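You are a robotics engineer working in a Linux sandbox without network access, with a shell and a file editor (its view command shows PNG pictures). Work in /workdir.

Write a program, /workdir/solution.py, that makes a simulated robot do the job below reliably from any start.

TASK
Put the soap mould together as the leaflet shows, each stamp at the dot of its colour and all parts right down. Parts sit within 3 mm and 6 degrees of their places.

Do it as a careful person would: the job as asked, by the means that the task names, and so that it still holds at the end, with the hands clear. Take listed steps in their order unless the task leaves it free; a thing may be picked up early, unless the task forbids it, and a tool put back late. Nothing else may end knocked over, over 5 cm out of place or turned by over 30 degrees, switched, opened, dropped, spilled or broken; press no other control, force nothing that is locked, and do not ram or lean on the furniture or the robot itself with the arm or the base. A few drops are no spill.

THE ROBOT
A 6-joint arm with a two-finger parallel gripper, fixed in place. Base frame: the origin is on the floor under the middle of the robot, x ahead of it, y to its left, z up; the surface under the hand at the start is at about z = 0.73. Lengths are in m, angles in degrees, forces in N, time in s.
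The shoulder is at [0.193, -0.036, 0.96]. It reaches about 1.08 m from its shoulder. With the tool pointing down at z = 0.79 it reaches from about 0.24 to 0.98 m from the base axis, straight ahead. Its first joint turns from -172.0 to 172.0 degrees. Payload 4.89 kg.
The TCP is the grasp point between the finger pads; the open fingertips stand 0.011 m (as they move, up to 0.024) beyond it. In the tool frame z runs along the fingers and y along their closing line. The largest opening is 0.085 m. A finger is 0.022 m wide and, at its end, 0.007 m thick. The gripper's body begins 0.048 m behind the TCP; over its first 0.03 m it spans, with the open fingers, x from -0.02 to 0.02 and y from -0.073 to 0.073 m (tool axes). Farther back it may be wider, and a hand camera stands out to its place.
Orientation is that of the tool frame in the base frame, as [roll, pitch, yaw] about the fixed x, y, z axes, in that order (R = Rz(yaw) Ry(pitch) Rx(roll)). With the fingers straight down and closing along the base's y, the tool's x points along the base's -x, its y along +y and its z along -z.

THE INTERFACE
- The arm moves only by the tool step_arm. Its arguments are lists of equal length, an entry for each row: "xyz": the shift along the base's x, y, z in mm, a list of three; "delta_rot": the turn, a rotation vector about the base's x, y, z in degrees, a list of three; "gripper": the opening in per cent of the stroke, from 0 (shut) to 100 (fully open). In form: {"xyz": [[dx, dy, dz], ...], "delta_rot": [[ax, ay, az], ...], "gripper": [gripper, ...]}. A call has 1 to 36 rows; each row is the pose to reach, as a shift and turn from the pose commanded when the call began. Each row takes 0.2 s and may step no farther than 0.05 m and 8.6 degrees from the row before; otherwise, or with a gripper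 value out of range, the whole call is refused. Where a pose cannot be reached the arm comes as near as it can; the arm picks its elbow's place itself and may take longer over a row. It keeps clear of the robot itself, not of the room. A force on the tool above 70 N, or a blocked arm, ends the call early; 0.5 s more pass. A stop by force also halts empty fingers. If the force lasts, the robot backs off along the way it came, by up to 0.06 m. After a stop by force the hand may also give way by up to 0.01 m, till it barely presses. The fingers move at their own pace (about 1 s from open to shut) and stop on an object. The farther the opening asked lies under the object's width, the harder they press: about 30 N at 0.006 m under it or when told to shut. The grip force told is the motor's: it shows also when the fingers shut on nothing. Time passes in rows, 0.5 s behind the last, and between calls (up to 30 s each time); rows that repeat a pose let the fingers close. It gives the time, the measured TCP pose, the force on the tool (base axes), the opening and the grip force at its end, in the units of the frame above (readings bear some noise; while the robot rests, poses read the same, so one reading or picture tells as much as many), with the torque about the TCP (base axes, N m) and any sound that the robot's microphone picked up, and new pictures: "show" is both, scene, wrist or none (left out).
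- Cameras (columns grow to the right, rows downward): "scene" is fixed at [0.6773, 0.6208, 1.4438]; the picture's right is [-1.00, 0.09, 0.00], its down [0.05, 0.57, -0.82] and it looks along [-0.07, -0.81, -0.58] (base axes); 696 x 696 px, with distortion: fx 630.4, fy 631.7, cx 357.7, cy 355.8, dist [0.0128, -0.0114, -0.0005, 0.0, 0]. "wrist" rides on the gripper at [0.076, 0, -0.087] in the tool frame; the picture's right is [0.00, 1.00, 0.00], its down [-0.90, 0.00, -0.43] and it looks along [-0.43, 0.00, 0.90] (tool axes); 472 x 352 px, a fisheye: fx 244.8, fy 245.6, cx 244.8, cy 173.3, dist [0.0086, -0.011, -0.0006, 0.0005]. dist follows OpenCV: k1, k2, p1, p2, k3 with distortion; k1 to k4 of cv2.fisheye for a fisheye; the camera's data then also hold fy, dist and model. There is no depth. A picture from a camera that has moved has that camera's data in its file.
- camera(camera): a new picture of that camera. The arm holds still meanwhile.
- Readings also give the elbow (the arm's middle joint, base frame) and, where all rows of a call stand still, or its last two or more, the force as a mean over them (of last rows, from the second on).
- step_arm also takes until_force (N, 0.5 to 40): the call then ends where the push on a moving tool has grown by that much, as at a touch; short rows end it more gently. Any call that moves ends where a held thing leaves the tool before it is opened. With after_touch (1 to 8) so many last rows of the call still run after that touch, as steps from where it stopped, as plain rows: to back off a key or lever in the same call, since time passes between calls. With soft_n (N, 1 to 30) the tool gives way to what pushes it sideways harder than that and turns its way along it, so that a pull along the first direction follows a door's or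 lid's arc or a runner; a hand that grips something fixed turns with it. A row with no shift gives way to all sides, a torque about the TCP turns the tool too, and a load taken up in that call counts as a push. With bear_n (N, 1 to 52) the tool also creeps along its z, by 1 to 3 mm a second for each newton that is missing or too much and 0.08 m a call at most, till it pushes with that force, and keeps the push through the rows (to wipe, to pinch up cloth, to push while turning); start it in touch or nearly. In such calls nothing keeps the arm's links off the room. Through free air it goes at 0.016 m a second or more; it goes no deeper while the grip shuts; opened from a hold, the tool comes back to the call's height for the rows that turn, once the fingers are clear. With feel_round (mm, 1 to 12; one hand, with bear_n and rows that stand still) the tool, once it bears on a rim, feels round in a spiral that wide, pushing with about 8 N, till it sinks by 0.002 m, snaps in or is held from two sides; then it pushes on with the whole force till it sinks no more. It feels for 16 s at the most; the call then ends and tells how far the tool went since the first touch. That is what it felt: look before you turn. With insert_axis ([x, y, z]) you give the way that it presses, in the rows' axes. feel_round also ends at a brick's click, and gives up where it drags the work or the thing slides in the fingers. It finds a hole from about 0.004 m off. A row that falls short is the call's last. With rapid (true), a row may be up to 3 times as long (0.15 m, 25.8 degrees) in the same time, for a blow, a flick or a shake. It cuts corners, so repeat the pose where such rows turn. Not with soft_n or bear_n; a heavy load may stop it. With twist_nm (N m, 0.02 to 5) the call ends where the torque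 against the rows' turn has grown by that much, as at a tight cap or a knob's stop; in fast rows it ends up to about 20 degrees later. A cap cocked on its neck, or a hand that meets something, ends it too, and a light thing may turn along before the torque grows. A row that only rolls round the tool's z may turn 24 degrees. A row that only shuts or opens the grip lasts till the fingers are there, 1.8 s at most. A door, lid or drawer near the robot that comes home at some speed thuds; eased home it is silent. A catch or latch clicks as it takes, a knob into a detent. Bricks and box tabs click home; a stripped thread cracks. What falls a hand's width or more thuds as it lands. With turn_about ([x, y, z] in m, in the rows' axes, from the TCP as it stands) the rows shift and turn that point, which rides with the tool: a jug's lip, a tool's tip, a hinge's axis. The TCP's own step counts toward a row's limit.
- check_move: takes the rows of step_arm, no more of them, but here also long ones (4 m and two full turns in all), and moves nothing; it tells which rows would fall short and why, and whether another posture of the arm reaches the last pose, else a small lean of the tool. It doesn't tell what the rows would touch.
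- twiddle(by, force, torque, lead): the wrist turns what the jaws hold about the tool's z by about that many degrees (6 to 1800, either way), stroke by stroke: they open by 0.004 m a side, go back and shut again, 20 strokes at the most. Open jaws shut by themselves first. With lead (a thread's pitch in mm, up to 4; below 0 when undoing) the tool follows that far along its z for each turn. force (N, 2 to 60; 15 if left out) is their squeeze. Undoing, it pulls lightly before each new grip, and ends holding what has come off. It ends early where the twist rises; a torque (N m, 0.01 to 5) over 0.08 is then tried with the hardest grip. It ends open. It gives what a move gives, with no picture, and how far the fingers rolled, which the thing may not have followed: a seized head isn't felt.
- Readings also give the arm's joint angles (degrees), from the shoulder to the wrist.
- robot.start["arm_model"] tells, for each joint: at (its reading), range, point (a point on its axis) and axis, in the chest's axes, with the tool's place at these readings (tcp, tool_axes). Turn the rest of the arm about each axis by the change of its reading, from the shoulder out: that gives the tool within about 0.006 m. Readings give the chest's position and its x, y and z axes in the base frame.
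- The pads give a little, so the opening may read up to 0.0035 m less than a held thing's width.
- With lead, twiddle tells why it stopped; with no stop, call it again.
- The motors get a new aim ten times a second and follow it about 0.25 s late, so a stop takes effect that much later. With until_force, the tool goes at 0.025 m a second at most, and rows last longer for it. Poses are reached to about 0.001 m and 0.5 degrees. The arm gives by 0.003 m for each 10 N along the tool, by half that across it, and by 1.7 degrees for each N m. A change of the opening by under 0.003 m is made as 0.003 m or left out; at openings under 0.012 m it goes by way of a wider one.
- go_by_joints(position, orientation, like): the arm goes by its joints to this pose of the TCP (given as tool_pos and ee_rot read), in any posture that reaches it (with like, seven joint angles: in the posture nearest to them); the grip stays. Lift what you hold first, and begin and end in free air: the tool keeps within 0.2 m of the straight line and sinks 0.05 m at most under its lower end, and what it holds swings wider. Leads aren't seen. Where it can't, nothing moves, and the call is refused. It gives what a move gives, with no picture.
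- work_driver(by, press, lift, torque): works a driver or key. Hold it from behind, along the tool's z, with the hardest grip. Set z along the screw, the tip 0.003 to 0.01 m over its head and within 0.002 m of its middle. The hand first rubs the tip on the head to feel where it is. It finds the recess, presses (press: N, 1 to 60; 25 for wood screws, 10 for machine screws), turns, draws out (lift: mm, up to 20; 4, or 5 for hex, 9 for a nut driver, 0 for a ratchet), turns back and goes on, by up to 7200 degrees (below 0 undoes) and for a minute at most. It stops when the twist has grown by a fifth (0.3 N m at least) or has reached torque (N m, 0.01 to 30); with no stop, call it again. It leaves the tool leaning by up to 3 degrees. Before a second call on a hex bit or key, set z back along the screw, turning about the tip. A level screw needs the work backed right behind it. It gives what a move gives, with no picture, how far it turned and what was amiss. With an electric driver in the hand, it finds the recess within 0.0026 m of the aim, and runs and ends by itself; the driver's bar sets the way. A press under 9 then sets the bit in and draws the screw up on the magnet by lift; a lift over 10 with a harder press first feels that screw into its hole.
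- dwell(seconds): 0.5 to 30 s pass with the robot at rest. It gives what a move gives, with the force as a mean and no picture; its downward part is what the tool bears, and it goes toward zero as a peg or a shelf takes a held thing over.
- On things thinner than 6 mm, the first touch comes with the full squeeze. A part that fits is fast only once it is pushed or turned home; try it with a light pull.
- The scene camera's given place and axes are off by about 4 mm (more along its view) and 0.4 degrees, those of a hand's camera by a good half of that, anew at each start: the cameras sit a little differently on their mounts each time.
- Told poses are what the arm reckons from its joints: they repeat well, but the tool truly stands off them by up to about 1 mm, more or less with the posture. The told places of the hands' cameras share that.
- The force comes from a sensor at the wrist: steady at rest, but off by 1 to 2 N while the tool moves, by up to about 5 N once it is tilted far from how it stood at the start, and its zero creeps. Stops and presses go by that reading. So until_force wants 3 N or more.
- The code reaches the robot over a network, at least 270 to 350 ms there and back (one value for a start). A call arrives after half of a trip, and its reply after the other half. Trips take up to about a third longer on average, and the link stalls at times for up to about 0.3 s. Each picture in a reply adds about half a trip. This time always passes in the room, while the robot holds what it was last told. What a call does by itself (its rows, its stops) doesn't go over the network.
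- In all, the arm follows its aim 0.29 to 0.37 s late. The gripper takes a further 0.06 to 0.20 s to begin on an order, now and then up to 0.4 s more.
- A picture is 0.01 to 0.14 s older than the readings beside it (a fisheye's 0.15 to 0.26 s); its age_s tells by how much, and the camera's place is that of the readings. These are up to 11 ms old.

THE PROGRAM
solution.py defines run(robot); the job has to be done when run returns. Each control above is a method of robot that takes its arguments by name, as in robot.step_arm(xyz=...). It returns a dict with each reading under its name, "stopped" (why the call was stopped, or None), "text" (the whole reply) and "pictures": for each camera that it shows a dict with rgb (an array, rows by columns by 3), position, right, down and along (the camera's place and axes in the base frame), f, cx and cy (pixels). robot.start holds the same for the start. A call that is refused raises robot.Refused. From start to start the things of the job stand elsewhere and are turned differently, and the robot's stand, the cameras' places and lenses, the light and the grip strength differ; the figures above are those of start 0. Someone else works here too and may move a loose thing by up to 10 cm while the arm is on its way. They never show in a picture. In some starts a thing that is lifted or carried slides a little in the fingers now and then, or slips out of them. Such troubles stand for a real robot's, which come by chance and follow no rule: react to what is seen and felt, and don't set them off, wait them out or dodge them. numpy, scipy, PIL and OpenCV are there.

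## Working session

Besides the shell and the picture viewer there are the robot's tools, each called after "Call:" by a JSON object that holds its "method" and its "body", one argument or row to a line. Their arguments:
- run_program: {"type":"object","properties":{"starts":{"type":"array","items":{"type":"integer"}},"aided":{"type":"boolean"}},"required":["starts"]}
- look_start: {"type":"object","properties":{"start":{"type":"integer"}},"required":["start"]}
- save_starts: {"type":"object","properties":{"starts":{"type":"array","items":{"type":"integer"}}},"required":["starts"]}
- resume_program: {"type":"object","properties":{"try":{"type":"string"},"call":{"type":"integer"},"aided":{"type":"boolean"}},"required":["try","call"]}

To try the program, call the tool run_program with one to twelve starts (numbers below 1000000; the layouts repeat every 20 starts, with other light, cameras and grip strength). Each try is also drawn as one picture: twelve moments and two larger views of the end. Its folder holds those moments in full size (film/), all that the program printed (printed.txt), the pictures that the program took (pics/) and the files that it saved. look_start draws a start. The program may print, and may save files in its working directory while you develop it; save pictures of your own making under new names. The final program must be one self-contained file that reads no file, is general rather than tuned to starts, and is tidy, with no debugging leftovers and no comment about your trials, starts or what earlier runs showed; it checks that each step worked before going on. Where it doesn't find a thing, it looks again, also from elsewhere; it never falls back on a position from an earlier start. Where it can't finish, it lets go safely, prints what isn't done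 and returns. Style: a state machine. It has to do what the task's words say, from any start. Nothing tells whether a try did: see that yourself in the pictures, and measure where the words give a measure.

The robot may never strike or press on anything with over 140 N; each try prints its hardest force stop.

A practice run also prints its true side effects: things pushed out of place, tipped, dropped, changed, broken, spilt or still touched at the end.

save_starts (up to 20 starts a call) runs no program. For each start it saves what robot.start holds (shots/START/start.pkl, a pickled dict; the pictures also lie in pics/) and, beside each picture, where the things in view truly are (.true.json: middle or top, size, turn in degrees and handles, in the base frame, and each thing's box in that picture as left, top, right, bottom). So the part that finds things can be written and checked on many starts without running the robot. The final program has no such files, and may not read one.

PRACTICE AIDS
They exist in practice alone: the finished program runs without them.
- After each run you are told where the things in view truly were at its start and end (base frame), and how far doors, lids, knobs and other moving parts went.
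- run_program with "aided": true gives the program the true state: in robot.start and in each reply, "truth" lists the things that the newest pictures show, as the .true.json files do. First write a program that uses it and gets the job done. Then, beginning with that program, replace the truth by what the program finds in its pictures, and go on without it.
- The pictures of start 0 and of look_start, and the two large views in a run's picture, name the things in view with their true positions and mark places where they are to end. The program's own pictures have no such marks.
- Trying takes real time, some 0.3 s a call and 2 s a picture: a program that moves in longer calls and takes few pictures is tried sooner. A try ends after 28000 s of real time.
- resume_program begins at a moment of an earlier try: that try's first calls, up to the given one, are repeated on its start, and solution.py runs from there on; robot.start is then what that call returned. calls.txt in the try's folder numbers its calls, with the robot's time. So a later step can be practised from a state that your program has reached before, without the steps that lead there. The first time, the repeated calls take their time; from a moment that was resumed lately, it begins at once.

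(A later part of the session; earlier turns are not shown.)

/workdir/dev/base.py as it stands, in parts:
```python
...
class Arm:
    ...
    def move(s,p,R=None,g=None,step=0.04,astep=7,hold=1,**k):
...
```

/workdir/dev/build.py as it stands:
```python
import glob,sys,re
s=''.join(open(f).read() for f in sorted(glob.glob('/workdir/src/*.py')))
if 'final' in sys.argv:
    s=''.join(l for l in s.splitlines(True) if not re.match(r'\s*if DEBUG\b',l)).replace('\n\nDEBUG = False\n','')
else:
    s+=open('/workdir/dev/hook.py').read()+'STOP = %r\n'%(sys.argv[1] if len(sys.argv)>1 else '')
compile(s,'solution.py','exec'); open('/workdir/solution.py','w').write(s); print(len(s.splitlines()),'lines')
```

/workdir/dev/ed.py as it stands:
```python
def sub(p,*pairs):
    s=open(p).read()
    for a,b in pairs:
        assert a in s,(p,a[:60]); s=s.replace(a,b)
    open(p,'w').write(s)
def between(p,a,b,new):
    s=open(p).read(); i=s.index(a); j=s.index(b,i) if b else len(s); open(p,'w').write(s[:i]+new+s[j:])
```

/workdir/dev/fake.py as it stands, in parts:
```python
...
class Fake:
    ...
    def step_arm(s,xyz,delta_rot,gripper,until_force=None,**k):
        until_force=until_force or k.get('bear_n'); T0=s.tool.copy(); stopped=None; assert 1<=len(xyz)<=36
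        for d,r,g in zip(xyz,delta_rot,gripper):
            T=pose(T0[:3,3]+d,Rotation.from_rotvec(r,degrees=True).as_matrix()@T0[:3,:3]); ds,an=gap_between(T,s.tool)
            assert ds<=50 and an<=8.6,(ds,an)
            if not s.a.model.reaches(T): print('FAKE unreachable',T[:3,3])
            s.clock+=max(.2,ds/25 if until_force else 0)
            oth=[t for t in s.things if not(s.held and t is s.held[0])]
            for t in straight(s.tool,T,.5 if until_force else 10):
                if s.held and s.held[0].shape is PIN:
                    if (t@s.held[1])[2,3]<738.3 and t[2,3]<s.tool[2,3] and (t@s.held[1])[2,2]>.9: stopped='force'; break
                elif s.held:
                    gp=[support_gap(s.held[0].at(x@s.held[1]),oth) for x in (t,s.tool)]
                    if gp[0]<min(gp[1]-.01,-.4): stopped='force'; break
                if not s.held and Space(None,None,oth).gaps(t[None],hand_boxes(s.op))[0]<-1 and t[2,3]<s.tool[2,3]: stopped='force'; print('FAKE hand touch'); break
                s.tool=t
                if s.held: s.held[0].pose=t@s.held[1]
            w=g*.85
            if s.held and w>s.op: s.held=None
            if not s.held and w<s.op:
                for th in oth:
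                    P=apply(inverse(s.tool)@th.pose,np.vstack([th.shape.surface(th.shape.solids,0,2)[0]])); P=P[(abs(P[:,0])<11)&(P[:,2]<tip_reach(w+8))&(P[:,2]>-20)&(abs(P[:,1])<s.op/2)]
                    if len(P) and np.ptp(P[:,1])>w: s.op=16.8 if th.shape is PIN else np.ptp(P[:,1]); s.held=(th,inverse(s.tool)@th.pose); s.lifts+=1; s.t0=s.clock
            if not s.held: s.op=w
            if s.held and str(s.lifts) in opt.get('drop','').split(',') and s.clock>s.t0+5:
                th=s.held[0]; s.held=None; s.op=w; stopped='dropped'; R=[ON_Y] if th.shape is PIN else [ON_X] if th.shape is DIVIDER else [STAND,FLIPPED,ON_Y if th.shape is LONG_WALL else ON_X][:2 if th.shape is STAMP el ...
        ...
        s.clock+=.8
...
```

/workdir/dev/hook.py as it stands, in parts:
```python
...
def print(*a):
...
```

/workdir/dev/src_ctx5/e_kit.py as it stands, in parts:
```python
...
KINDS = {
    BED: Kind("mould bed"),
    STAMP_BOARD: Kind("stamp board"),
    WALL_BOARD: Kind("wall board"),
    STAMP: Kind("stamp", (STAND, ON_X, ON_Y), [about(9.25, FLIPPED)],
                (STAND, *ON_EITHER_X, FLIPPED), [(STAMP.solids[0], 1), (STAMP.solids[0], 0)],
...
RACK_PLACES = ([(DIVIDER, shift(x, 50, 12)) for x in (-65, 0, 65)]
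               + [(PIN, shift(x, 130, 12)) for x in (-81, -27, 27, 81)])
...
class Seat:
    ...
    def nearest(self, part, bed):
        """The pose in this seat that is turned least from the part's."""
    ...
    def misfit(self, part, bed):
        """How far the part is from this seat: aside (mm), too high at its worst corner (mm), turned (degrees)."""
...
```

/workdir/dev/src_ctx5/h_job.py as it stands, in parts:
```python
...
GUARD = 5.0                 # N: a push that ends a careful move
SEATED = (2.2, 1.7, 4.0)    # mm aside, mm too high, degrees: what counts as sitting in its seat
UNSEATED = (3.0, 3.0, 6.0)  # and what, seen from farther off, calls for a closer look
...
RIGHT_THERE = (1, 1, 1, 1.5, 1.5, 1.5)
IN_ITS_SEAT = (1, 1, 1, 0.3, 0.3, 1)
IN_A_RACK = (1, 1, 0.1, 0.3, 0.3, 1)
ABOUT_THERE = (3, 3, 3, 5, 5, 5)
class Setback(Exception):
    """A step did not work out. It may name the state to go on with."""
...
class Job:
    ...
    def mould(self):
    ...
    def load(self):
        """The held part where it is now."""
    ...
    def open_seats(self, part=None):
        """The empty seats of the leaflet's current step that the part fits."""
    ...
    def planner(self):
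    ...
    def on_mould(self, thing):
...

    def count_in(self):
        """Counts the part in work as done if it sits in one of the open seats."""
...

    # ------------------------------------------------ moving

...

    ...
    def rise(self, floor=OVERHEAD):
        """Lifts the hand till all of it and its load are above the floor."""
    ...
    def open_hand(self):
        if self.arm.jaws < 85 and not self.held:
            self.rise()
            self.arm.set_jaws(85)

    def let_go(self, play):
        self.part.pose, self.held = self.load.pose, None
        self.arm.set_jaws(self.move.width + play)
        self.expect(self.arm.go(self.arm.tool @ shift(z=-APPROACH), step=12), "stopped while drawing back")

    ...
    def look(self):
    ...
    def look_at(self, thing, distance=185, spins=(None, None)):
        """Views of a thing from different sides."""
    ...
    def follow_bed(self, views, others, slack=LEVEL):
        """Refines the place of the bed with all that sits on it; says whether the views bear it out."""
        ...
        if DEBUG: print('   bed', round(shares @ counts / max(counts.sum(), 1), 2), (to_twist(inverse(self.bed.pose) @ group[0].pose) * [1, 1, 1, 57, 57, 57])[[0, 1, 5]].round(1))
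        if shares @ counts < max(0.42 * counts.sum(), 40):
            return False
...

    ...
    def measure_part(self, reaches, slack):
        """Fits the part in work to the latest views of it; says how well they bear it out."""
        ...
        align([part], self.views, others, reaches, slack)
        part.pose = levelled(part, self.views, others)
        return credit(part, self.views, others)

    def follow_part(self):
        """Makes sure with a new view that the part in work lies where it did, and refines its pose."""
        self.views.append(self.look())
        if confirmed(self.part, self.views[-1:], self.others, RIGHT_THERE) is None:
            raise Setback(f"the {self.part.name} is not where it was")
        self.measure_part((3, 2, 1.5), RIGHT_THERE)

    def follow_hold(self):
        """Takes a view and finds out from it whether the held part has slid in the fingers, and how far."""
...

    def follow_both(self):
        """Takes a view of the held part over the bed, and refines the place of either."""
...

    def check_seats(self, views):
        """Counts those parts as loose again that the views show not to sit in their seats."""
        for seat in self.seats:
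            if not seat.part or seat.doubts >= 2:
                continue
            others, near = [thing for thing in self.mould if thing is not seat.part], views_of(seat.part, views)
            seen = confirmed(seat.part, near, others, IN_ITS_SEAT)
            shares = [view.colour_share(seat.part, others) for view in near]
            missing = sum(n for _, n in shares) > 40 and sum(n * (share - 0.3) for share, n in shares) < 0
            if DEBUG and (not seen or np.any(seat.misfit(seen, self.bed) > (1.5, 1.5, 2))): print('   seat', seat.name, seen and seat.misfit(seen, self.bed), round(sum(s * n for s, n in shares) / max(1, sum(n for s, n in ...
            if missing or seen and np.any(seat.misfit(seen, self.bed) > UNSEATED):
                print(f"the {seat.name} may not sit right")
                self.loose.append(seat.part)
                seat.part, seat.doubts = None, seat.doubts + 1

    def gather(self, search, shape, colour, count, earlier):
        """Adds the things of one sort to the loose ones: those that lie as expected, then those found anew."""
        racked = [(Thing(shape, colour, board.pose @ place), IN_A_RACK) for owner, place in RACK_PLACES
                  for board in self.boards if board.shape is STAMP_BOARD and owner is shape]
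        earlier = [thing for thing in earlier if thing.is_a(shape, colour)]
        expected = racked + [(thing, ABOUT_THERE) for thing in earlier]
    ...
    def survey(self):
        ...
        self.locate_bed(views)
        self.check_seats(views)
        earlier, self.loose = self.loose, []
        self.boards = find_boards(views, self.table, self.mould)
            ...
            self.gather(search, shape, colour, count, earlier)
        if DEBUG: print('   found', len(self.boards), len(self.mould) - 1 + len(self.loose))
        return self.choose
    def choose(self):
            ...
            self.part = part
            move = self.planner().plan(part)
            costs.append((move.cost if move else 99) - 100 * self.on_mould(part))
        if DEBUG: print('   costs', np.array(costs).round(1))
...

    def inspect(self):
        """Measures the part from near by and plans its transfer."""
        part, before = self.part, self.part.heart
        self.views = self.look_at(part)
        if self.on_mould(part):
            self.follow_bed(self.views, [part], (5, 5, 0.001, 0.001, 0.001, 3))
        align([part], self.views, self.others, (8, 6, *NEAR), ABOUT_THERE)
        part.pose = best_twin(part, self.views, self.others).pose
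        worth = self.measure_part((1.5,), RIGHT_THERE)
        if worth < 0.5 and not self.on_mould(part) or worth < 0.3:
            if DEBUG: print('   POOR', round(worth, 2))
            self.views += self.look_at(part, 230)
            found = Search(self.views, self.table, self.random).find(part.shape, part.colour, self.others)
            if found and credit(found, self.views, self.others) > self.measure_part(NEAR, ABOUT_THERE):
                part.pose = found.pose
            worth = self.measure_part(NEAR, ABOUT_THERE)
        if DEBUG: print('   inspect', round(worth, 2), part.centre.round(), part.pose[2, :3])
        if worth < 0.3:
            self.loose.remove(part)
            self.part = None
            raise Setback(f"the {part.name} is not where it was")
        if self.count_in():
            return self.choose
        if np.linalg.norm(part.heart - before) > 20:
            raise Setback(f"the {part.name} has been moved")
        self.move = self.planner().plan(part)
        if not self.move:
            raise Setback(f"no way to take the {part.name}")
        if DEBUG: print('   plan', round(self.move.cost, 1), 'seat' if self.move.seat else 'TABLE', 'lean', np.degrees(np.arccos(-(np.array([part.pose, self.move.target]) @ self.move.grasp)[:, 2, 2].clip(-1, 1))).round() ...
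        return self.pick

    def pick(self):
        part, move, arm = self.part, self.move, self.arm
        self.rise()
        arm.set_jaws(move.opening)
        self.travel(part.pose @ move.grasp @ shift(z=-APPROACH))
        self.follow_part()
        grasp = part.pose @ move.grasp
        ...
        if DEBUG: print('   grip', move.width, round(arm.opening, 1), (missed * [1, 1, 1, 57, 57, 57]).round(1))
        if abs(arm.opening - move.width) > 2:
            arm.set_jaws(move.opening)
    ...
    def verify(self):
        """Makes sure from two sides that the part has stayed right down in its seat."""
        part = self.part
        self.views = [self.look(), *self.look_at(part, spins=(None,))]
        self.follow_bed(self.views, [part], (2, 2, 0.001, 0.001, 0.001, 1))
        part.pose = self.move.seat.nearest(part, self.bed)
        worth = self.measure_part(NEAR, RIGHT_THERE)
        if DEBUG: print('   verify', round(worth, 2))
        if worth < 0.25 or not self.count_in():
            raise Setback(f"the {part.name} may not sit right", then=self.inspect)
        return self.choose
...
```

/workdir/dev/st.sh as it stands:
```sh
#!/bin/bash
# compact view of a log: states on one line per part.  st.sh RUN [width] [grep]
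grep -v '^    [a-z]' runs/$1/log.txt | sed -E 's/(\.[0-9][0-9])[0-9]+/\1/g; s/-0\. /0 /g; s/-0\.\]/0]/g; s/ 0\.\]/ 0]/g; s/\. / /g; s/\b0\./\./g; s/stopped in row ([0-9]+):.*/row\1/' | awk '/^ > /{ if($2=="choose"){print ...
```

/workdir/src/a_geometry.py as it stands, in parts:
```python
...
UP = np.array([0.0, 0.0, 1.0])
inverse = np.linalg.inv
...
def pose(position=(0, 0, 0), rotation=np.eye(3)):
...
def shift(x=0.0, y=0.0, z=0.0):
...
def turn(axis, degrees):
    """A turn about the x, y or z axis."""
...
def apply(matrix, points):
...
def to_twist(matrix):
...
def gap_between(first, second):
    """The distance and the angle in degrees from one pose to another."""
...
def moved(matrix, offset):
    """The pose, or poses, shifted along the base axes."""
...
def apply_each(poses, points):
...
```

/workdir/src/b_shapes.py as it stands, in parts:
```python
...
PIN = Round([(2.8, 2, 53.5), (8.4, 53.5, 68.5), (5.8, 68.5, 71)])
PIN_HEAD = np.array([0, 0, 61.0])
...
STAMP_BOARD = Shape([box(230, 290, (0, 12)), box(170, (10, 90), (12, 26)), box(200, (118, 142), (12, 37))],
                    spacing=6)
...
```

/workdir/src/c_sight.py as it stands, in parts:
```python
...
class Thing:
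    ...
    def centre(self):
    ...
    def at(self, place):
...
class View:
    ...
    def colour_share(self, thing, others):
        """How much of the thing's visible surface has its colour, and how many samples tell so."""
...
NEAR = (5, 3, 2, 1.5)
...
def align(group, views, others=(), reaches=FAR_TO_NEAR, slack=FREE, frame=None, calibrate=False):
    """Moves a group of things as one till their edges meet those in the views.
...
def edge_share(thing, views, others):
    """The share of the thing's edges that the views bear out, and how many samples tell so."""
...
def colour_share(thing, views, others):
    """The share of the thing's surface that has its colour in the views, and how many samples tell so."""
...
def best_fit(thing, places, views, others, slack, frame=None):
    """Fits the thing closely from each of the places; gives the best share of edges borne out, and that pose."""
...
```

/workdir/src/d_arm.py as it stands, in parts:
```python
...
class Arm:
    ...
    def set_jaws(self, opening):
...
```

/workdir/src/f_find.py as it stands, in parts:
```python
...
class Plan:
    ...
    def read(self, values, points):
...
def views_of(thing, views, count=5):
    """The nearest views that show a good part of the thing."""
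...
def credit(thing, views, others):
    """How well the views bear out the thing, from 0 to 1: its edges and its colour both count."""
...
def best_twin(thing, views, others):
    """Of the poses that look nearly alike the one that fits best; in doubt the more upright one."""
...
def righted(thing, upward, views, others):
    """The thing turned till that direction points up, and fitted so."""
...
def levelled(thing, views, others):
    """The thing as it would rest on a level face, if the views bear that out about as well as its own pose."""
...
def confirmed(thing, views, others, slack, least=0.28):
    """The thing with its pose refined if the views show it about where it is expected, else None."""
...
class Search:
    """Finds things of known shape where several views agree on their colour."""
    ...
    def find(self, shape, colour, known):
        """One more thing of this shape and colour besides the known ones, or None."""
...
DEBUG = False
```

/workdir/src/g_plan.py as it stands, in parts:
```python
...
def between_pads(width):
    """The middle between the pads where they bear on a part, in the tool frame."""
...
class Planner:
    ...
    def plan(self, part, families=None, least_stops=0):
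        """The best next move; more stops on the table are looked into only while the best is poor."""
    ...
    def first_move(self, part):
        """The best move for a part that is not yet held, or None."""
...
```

```bash
cd /workdir; python3 - <<'E'
exec(open('dev/ed.py').read())
J='src/h_job.py'
between(J,"    def count_in(self):","    # ------------------------------------------------ moving",'''    def in_hole(self, part):
        """Whether the part is a pin with its head over a hole of the rack or of the mould."""
        holes = [place for _, place in self.racked(PIN)] + [self.bed.pose @ s.place for s in self.seats if s.shape is PIN]
        offsets = apply(part.pose, PIN_HEAD) - apply_each(np.array(holes), PIN_HEAD[None])[:, 0]
        return part.shape is PIN and np.any((np.linalg.norm(offsets[:, :2], axis=1) < 6) & (offsets[:, 2] > -4))

    def racked(self, shape):
        return [(board, board.pose @ place) for owner, place in RACK_PLACES
                for board in self.boards if board.shape is STAMP_BOARD and owner is shape]

    def count_in(self):
        """Counts the part in work as done if the latest views show it in an open seat, and nowhere better."""
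        part, others = self.part, self.others
        seat = next((seat for seat in self.open_seats(part) if seat.misfit(part, self.bed)[0] < 12), None)
        if not seat:
            return False
        home = seat.nearest(part, self.bed)
        raised = [moved(home, UP * height) for height in RAISED if height <= KINDS[part.shape].entry]
        down, place = best_fit(part, [home], self.views, others, RIGHT_DOWN)
        rival, other = best_fit(part, [part.pose, *raised], self.views, others, IN_ITS_SEAT)
        if DEBUG: print('   sits', round(down, 2), seat.misfit(part.at(place), self.bed), 'rival', round(rival, 2), seat.misfit(part.at(other), self.bed), 'col', round(colour_share(part.at(place), self.views, others)[0], 2))
        part.pose = other if rival > down + 0.06 else place
        if (max(down, rival) < 0.42 or colour_share(part, self.views, others)[0] < 0.1
                or np.any(seat.misfit(part, self.bed) > np.add(SEATED, 0.15 * min(self.in_a_row, 5)))):
            return False
        part.pose = home
        self.loose.remove(part)
        seat.part, self.part, self.in_a_row = part, None, 0
        return True

''')
sub(J,
('''holes = [place for _, place in self.racked(PIN)] + [self.bed.pose @ s.place for s in self.seats if s.shape is PIN]''',
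 '''holes = self.racked(PIN) + [self.bed.pose @ seat.place for seat in self.seats if seat.shape is PIN]'''),
("return [(board, board.pose @ place) for owner","return [board.pose @ place for owner"),
('''    def racked(self, shape):
''','''    def racked(self, shape):
        """The poses in which the racks hold such parts."""
'''),
("SEATED = (2.2, 1.7, 4.0) ","SEATED = (1.8, 1.7, 4.0) "),
('''IN_A_RACK =''','''RIGHT_DOWN = (0.3, 0.3, 0.001, 0.001, 0.001, 0.5)
IN_A_RACK ='''),
('''HOPS = ''','''RAISED = (0, 2.5, 5, 8, 12, 16, 20, 25, 30, 36)     # heights at which a part may have got stuck
SLIDES, SWINGS = (0, 2, 4, 6, 9, 12), (0, -5, 5, -11, 11)   # mm, degrees: how it may have moved in the fingers
HOPS = '''),
('''        part.pose = levelled(part, self.views, others)
''','''        settled = righted(part, part.pose[:3, 2], self.views, others) if self.in_hole(part) else None
        part.pose = (settled or levelled(part, self.views, others)).pose
'''),
("self.others, RIGHT_THERE) is None:","self.others, RIGHT_THERE, least=0.12) is None:"),
('''        self.views.append(self.look())
''','''        self.views.append(self.look())
        if DEBUG: print('   near', np.array([edge_share(self.part, self.views[-1:], self.others)[0], colour_share(self.part, self.views[-1:], self.others)[0]]))
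'''),
('''        self.arm.set_jaws(self.move.width + play)
''','''        self.arm.set_jaws(max(self.move.width, self.arm.opening) + play)
'''),
('''        racked = [(Thing(shape, colour, board.pose @ place), IN_A_RACK) for owner, place in RACK_PLACES
                  for board in self.boards if board.shape is STAMP_BOARD and owner is shape]
''','''        racked = [(Thing(shape, colour, place), IN_A_RACK) for place in self.racked(shape)]
'''),
('''        self.check_seats(views)
        earlier, self.loose''','''        earlier, self.loose'''),
('''        if DEBUG: print('   found',''','''        self.check_seats(views)
        if DEBUG: print('   found','''),
("move = self.planner().plan(part)\n            costs","move = self.planner().first_move(part)\n            costs"),
)
between(J,"    def follow_hold(self):","    def follow_both(self):",'''    def follow_hold(self, slants=(0,)):
        """Takes a view; the held part counts as unmoved unless that clearly shows it slid or swung in the fingers."""
        view, seen = self.look(), Thing(self.trace, self.held.colour, self.load.pose)
        unmoved = edge_share(seen, [view], self.mould)[0]
        if unmoved < 0.8:
            pads = self.arm.tool @ between_pads(self.move.width)
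            hanging = pads @ turn("y", np.degrees(np.arctan2(-pads[2, 0], -pads[2, 2])))
            places = [hanging @ shift(z=slide) @ turn("y", swing) @ inverse(hanging)
                      @ pads @ turn("x", slant) @ inverse(pads) @ seen.pose
                      for slide, swing, slant in itertools.product(SLIDES, SWINGS, slants)]
            share, place = best_fit(seen, places, [view], self.mould, (0.2, 0.1, 2, 0.1, 2, 0.1), hanging)
            if DEBUG: print('   HELD' if share > unmoved + 0.12 else '   held', round(share, 2), (to_twist(inverse(pads) @ place @ inverse(seen.pose) @ pads) * [1, 1, 1, 57, 57, 57]).round(1))
            if share > unmoved + 0.12:
                self.held.pose = inverse(self.arm.tool) @ place
        if DEBUG: print('   h', round(unmoved, 2))
        return view

''')
between(J,"    def check_seats(self, views):","    def gather(",'''    def check_seats(self, views):
        """Counts those parts as loose again that the views show out of place, or not at all."""
        for seat in self.seats:
            if not seat.part or seat.doubts >= 2:
                continue
            others, near = [thing for thing in self.mould if thing is not seat.part], views_of(seat.part, views)
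            seen = confirmed(seat.part, near, others, IN_ITS_SEAT, least=0.35)
            share, count = colour_share(seat.part, near, others)
            if DEBUG and (share < 0.25 or seen and np.any(seat.misfit(seen, self.bed) > (1.5, 1.5, 2))): print('   seat', seat.name, seen and seat.misfit(seen, self.bed), round(share, 2))
            if count > 40 and share < 0.08 or seen and np.any(seat.misfit(seen, self.bed) > UNSEATED):
                print(f"the {seat.name} may not sit right")
                self.loose.append(seat.part)
                seat.part, seat.doubts = None, seat.doubts + 1

''')
between(J,"    def inspect(self):","    def pick(self):",'''    def inspect(self):
        """Measures the part from near by and plans its transfer."""
        part, before = self.part, self.part.at(self.part.pose)
        self.views = self.look_at(part)
        if self.on_mould(part):
            self.follow_bed(self.views, [part], (5, 5, 0.001, 0.001, 0.001, 3))
            if self.count_in():
                return self.choose
        align([part], self.views, self.others, (8, 6, *NEAR), ABOUT_THERE)
        if not self.move or np.any(np.array(gap_between(part.pose, self.move.target)) > 12):
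            if part.colour == "wood" and part.pose[2, 2] < 0.7:     # only its chamfer tells which way is up
                self.views += self.look_at(part, 135)
            part.pose = best_twin(part, self.views, self.others).pose
        worth = self.measure_part((1.5,), RIGHT_THERE)
        if worth < 0.5 and not self.on_mould(part) or worth < 0.3:
            if DEBUG: print('   POOR', round(worth, 2))
            self.views += self.look_at(part, 230)
            found = Search(self.views, self.table, self.random).find(part.shape, part.colour, self.others)
            if found and credit(found, self.views, self.others) > self.measure_part(NEAR, ABOUT_THERE):
                part.pose = found.pose
            worth = self.measure_part(NEAR, ABOUT_THERE)
        if DEBUG: print('   inspect', round(worth, 2), part.centre.round(), part.pose[2, :3])
        if self.count_in():
            return self.choose
        if worth < 0.25:
            self.loose.remove(part)
            self.part = None
            raise Setback(f"the {part.name} is not where it was")
        if np.linalg.norm(part.heart - before.heart) > 20:
            raise Setback(f"the {part.name} has been moved")
        self.move = self.planner().first_move(part)
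        if not self.move:
            raise Setback(f"no way to take the {part.name}")
        if DEBUG: print('   plan', round(self.move.cost, 1), 'seat' if self.move.seat else 'TABLE', 'lean', np.degrees(np.arccos(-(np.array([part.pose, self.move.target]) @ self.move.grasp)[:, 2, 2].clip(-1, 1))).round(), self.move.slant or '')
        return self.pick

''')
sub(J,
("        if abs(arm.opening - move.width) > 2:","        if not -2 < arm.opening - move.width < 2 + 0.4 * abs(move.slant):"),
('''        self.rise()
        return self.carry

    def carry(self):''','''        self.rise()
        if self.move.slant:         # the jaws may have turned the part square to them
            self.follow_hold(np.linspace(0, self.move.slant, int(abs(self.move.slant) / 4) + 1))
            self.move.grasp = inverse(self.held.pose)
        return self.carry

    def carry(self):'''),
('''        self.views = [self.look(), *self.look_at(part, spins=(None,))]
''','''        self.views = [self.look(), *self.look_at(part)]
'''),
('''        part.pose = self.move.seat.nearest(part, self.bed)
        worth = self.measure_part(NEAR, RIGHT_THERE)
        if DEBUG: print('   verify', round(worth, 2))
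        if worth < 0.25 or not self.count_in():
''','''        if not self.count_in():
'''),
("from two sides that","from several sides that"))
E
python3 dev/build.py; (python3 dev/fake.py 0 drop=2,7 > /dev/null 2>&1 & python3 dev/fake.py 1 drop=5,12 > /dev/null 2>&1; wait); for i in 0 1; do grep -v '^ ' fake/$i/log.txt; done; grep -E 'sits|HELD|held' fake/0/log.txt | head -50
```

```text
2143 lines
FAKE drop [ 357.05 -369.88  736.75] [ 0.  0. -1.]
carry: the yellow stamp slipped out of the fingers
FAKE drop [919.63 -97.75 752.5 ] [ 0.  0. -1.]
carry: the long wall slipped out of the fingers
inspect: the long wall has been moved
lift: the part does not come up (force)
lift: the part does not come up (force)
lift: the part does not come up (force)
The mould is put together.
end calls 710 pics 252 t 1169 cpu 194 loose 0 setbacks 6 MB 273
FAKE drop [ 926.64 -296.29  752.5 ] [ 0.  0. -1.]
carry: the long wall slipped out of the fingers
insert: the bed is not where it was
insert: the bed is not where it was
refind_bed: the bed is not seen clearly
FAKE drop [ 640.37 -547.46  738.4 ] [0. 1. 0.]
carry: the pin slipped out of the fingers
pick: the fingers did not close on the pin
pick: the fingers did not close on the pin
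pick: the fingers did not close on the pin
pick: the fingers did not close on the pin
pick: the fingers did not close on the pin
pick: the fingers did not close on the pin
pick: the fingers did not close on the pin
pick: the fingers did not close on the pin
pick: the fingers did not close on the pin
pick: the fingers did not close on the pin
pick: the fingers did not close on the pin
pick: the fingers did not close on the pin
pick: the fingers did not close on the pin
Not done: pin, short wall, short wall, divider, divider, divider, yoke, yoke
end calls 937 pics 360 t 1525 cpu 370 loose 8 setbacks 18 MB 243
   sits 0.93 [0.07 0.   0.  ] rival 0.95 [0.06 0.36 0.19] col 1.0
   sits 0.92 [ 0.12 -0.    0.06] rival 0.96 [ 0.15 -0.32  0.16] col 1.0
   sits 0.96 [ 0.05 -0.    0.05] rival 0.96 [ 0.06 -0.01  0.13] col 0.99
   sits 0.92 [ 0.18 -0.    0.08] rival 0.95 [ 0.17 -0.35  0.06] col 1.0
   sits 0.63 [ 0.29 -0.    0.12] rival 0.77 [ 0.09 -1.87  0.07] col 0.89
   sits 0.83 [0.06 0.   0.1 ] rival 0.83 [0.1  0.14 0.14] col 0.9
   sits 0.89 [0.01 0.   0.  ] rival 0.91 [0.07 0.34 0.02] col 1.0
   sits 0.86 [0.09 0.   0.  ] rival 0.89 [0.18 0.41 0.04] col 1.0
   sits 0.83 [0.06 0.   0.  ] rival 0.88 [0.1  0.43 0.02] col 1.0
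   sits 0.86 [0.08 0.   0.  ] rival 0.88 [0.19 0.42 0.01] col 1.0
   sits 0.87 [0.33 0.   0.  ] rival 0.89 [0.96 0.05 0.04] col 0.91
   sits 0.79 [0.28 0.   0.36] rival 0.83 [0.57 0.44 0.44] col 0.98
   sits 0.83 [ 0.15 -0.    0.12] rival 0.83 [0.26 0.05 0.14] col 0.93
   sits 0.84 [ 0.17 -0.    0.  ] rival 0.86 [ 0.23 -0.2   0.06] col 0.93
   sits 0.79 [ 0.15 -0.    0.03] rival 0.81 [ 0.43 -0.5   0.31] col 0.93
   sits 0.8 [0.1  0.   0.03] rival 0.9 [0.21 0.82 0.03] col 1.0
   sits 0.94 [ 0.15 -0.    0.03] rival 0.95 [ 0.2  -0.09  0.07] col 1.0
```

```bash
cd /workdir; ln -sfn ../fake/0 runs/f0; ln -sfn ../fake/1 runs/f1; dev/st.sh f0 600 'does not come' | head -2;  dev/st.sh f1 1500 'bed is not' | head -2; dev/st.sh f1 500 'did not close' | head -4
```

```text
[choo 547] costs [.1 .1 .1][insp 547]divider  inspect .93 [368 -503 770.] [0 0 1.] plan .1 seat lean [0 0] [pick 551] near [.93 1] near [.87 1] grip 4.0 4.1 [.1 0 0 0 0 -.1][lift 559] lift: the part does not come up (force)[reco 560][carr 561] h .98[line 563] h 1.0 bed .8 [0 -.2 0] h .88 bed .77 [0 0 0][inse 567] in -.1 [0 0 0][veri 572] bed .78 [0 .2 0] sits .83 [.15 0 .12] rival .83 [.26 .05 .14] col .93
[choo 579] costs [.1 .1][insp 579]divider  inspect .92 [322 -549 770.] [0 0 1.] plan .1 seat lean [0 0] [pick 583] near [.93 1] near [.88 1] grip 4.0 4.1 [.1 0 0 0 0 0][lift 591] lift: the part does not come up (force)[reco 592][carr 593] h 1.0[line 595] h 1.0 bed .81 [-.1 -.2 0] h .86 bed .78 [0 0 0][inse 599] in -.1 [0 0 0][veri 604] bed .81 [0 .2 0] sits .84 [.17 0 0] rival .86 [.23 -.2 .06] col .93
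[choo 239] costs [5.5][insp 239]long w inspect .65 [1045 -68 752.] [0 0 1.] plan 5.5 seat lean [30 30.] [pick 243] near [.88 .92] near [.94 .89] grip 16.0 16.0 [-.1 0 0 0 0 0][lift 250][carr 252] h .99[line 255] h .99 bed .54 [-.1 0 .1] h .99 bed .42 [.1 -.1 0][inse 259] h .99 bed .39 [-.1 .1 -.1] insert: the bed is not where it was[refi 262] bed .79 [.1 .1 -.1][carr 267] h .92[line 270] h .97 bed .54 [-.2 0 .1] h .98 bed .42 [.1 -.1 0][inse 274] h .98 bed .39 [-.1 .1 -.1] insert: the bed is not where it was[refi 277] refind_bed: the bed is not seen clearly[reco 282][carr 282] h .88[set_ 285] h .92 down .1[insp 290]long w inspect .69 [290 -686 753.] [0 0 1.] plan 1.0 seat lean [0 0] [pick 296] near [.92 .87] near [.92 .88] grip 16.0 16.0 [0 0 0 0 0 0][lift 303][carr 305] h 1.0[line 308] h .99 bed .54 [0 .8 -.5] h .97 bed .61 [0 -.7 .4][inse 312] h .98 bed .58 [0 0 0] in .2 [0 0 0][veri 317] bed .66 [.1 0 0] sits .9 [.03 0 .04] rival .9 [.04 .06 .06] col .89

[choo 453] costs [14.8][insp 453]pin  inspect .98 [640 -547 738.] [.01 1 0] plan 15.3 TABLE lean [1 0] [pick 457] near [.89 1] near [.89 1] grip 5.6 16.8 [0 0 0 0 0 0] pick: the fingers did not close on the pin[reco 466][surv 467] bed .79 [0 -.1 0] found 2 17
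[choo 492] costs [15.7][insp 492]pin  inspect .94 [640 -547 738.] [.02 1 .01] plan 15.6 TABLE lean [1 0] [pick 496] near [.9 1] near [.87 1] grip 5.6 16.8 [.1 0 0 0 -.1 0] pick: the fingers did not close on the pin[reco 505][surv 506] bed .8 [0 0 0] found 2 17
[choo 531] costs [15.9][insp 531]pin  inspect .91 [640 -547 739.] [-.01 1 -.01] plan 15.9 TABLE lean [0 0] [pick 535] near [.86 1] near [.88 1] grip 5.6 16.8 [0 0 .1 0 .1 0] pick: the fingers did not close on the pin[reco 544][surv 545] bed .84 [0 0 0] found 2 17
[choo 570] costs [15.7][insp 570]pin  inspect .96 [640 -547 738.] [.01 1 0] plan 15.4 TABLE lean [1 0] [pick 574] near [.89 1] near [.87 1] grip 5.6 16.8 [0 0 0 0 0 0] pick: the fingers did not close on the pin[reco 583][surv 584] bed .82 [0 0 0] found 2 17
```

```bash
cd /workdir; python3 - <<'E'
exec(open('dev/ed.py').read())
sub('src/h_job.py',("max(0.42 * counts.sum(), 40)","max(0.38 * counts.sum(), 40)"))
sub('dev/fake.py',("s.op=16.8 if th.shape is PIN else np.ptp(P[:,1])","s.op=np.ptp(P[:,1])"))
E
python3 dev/build.py
```

```text
2143 lines
```

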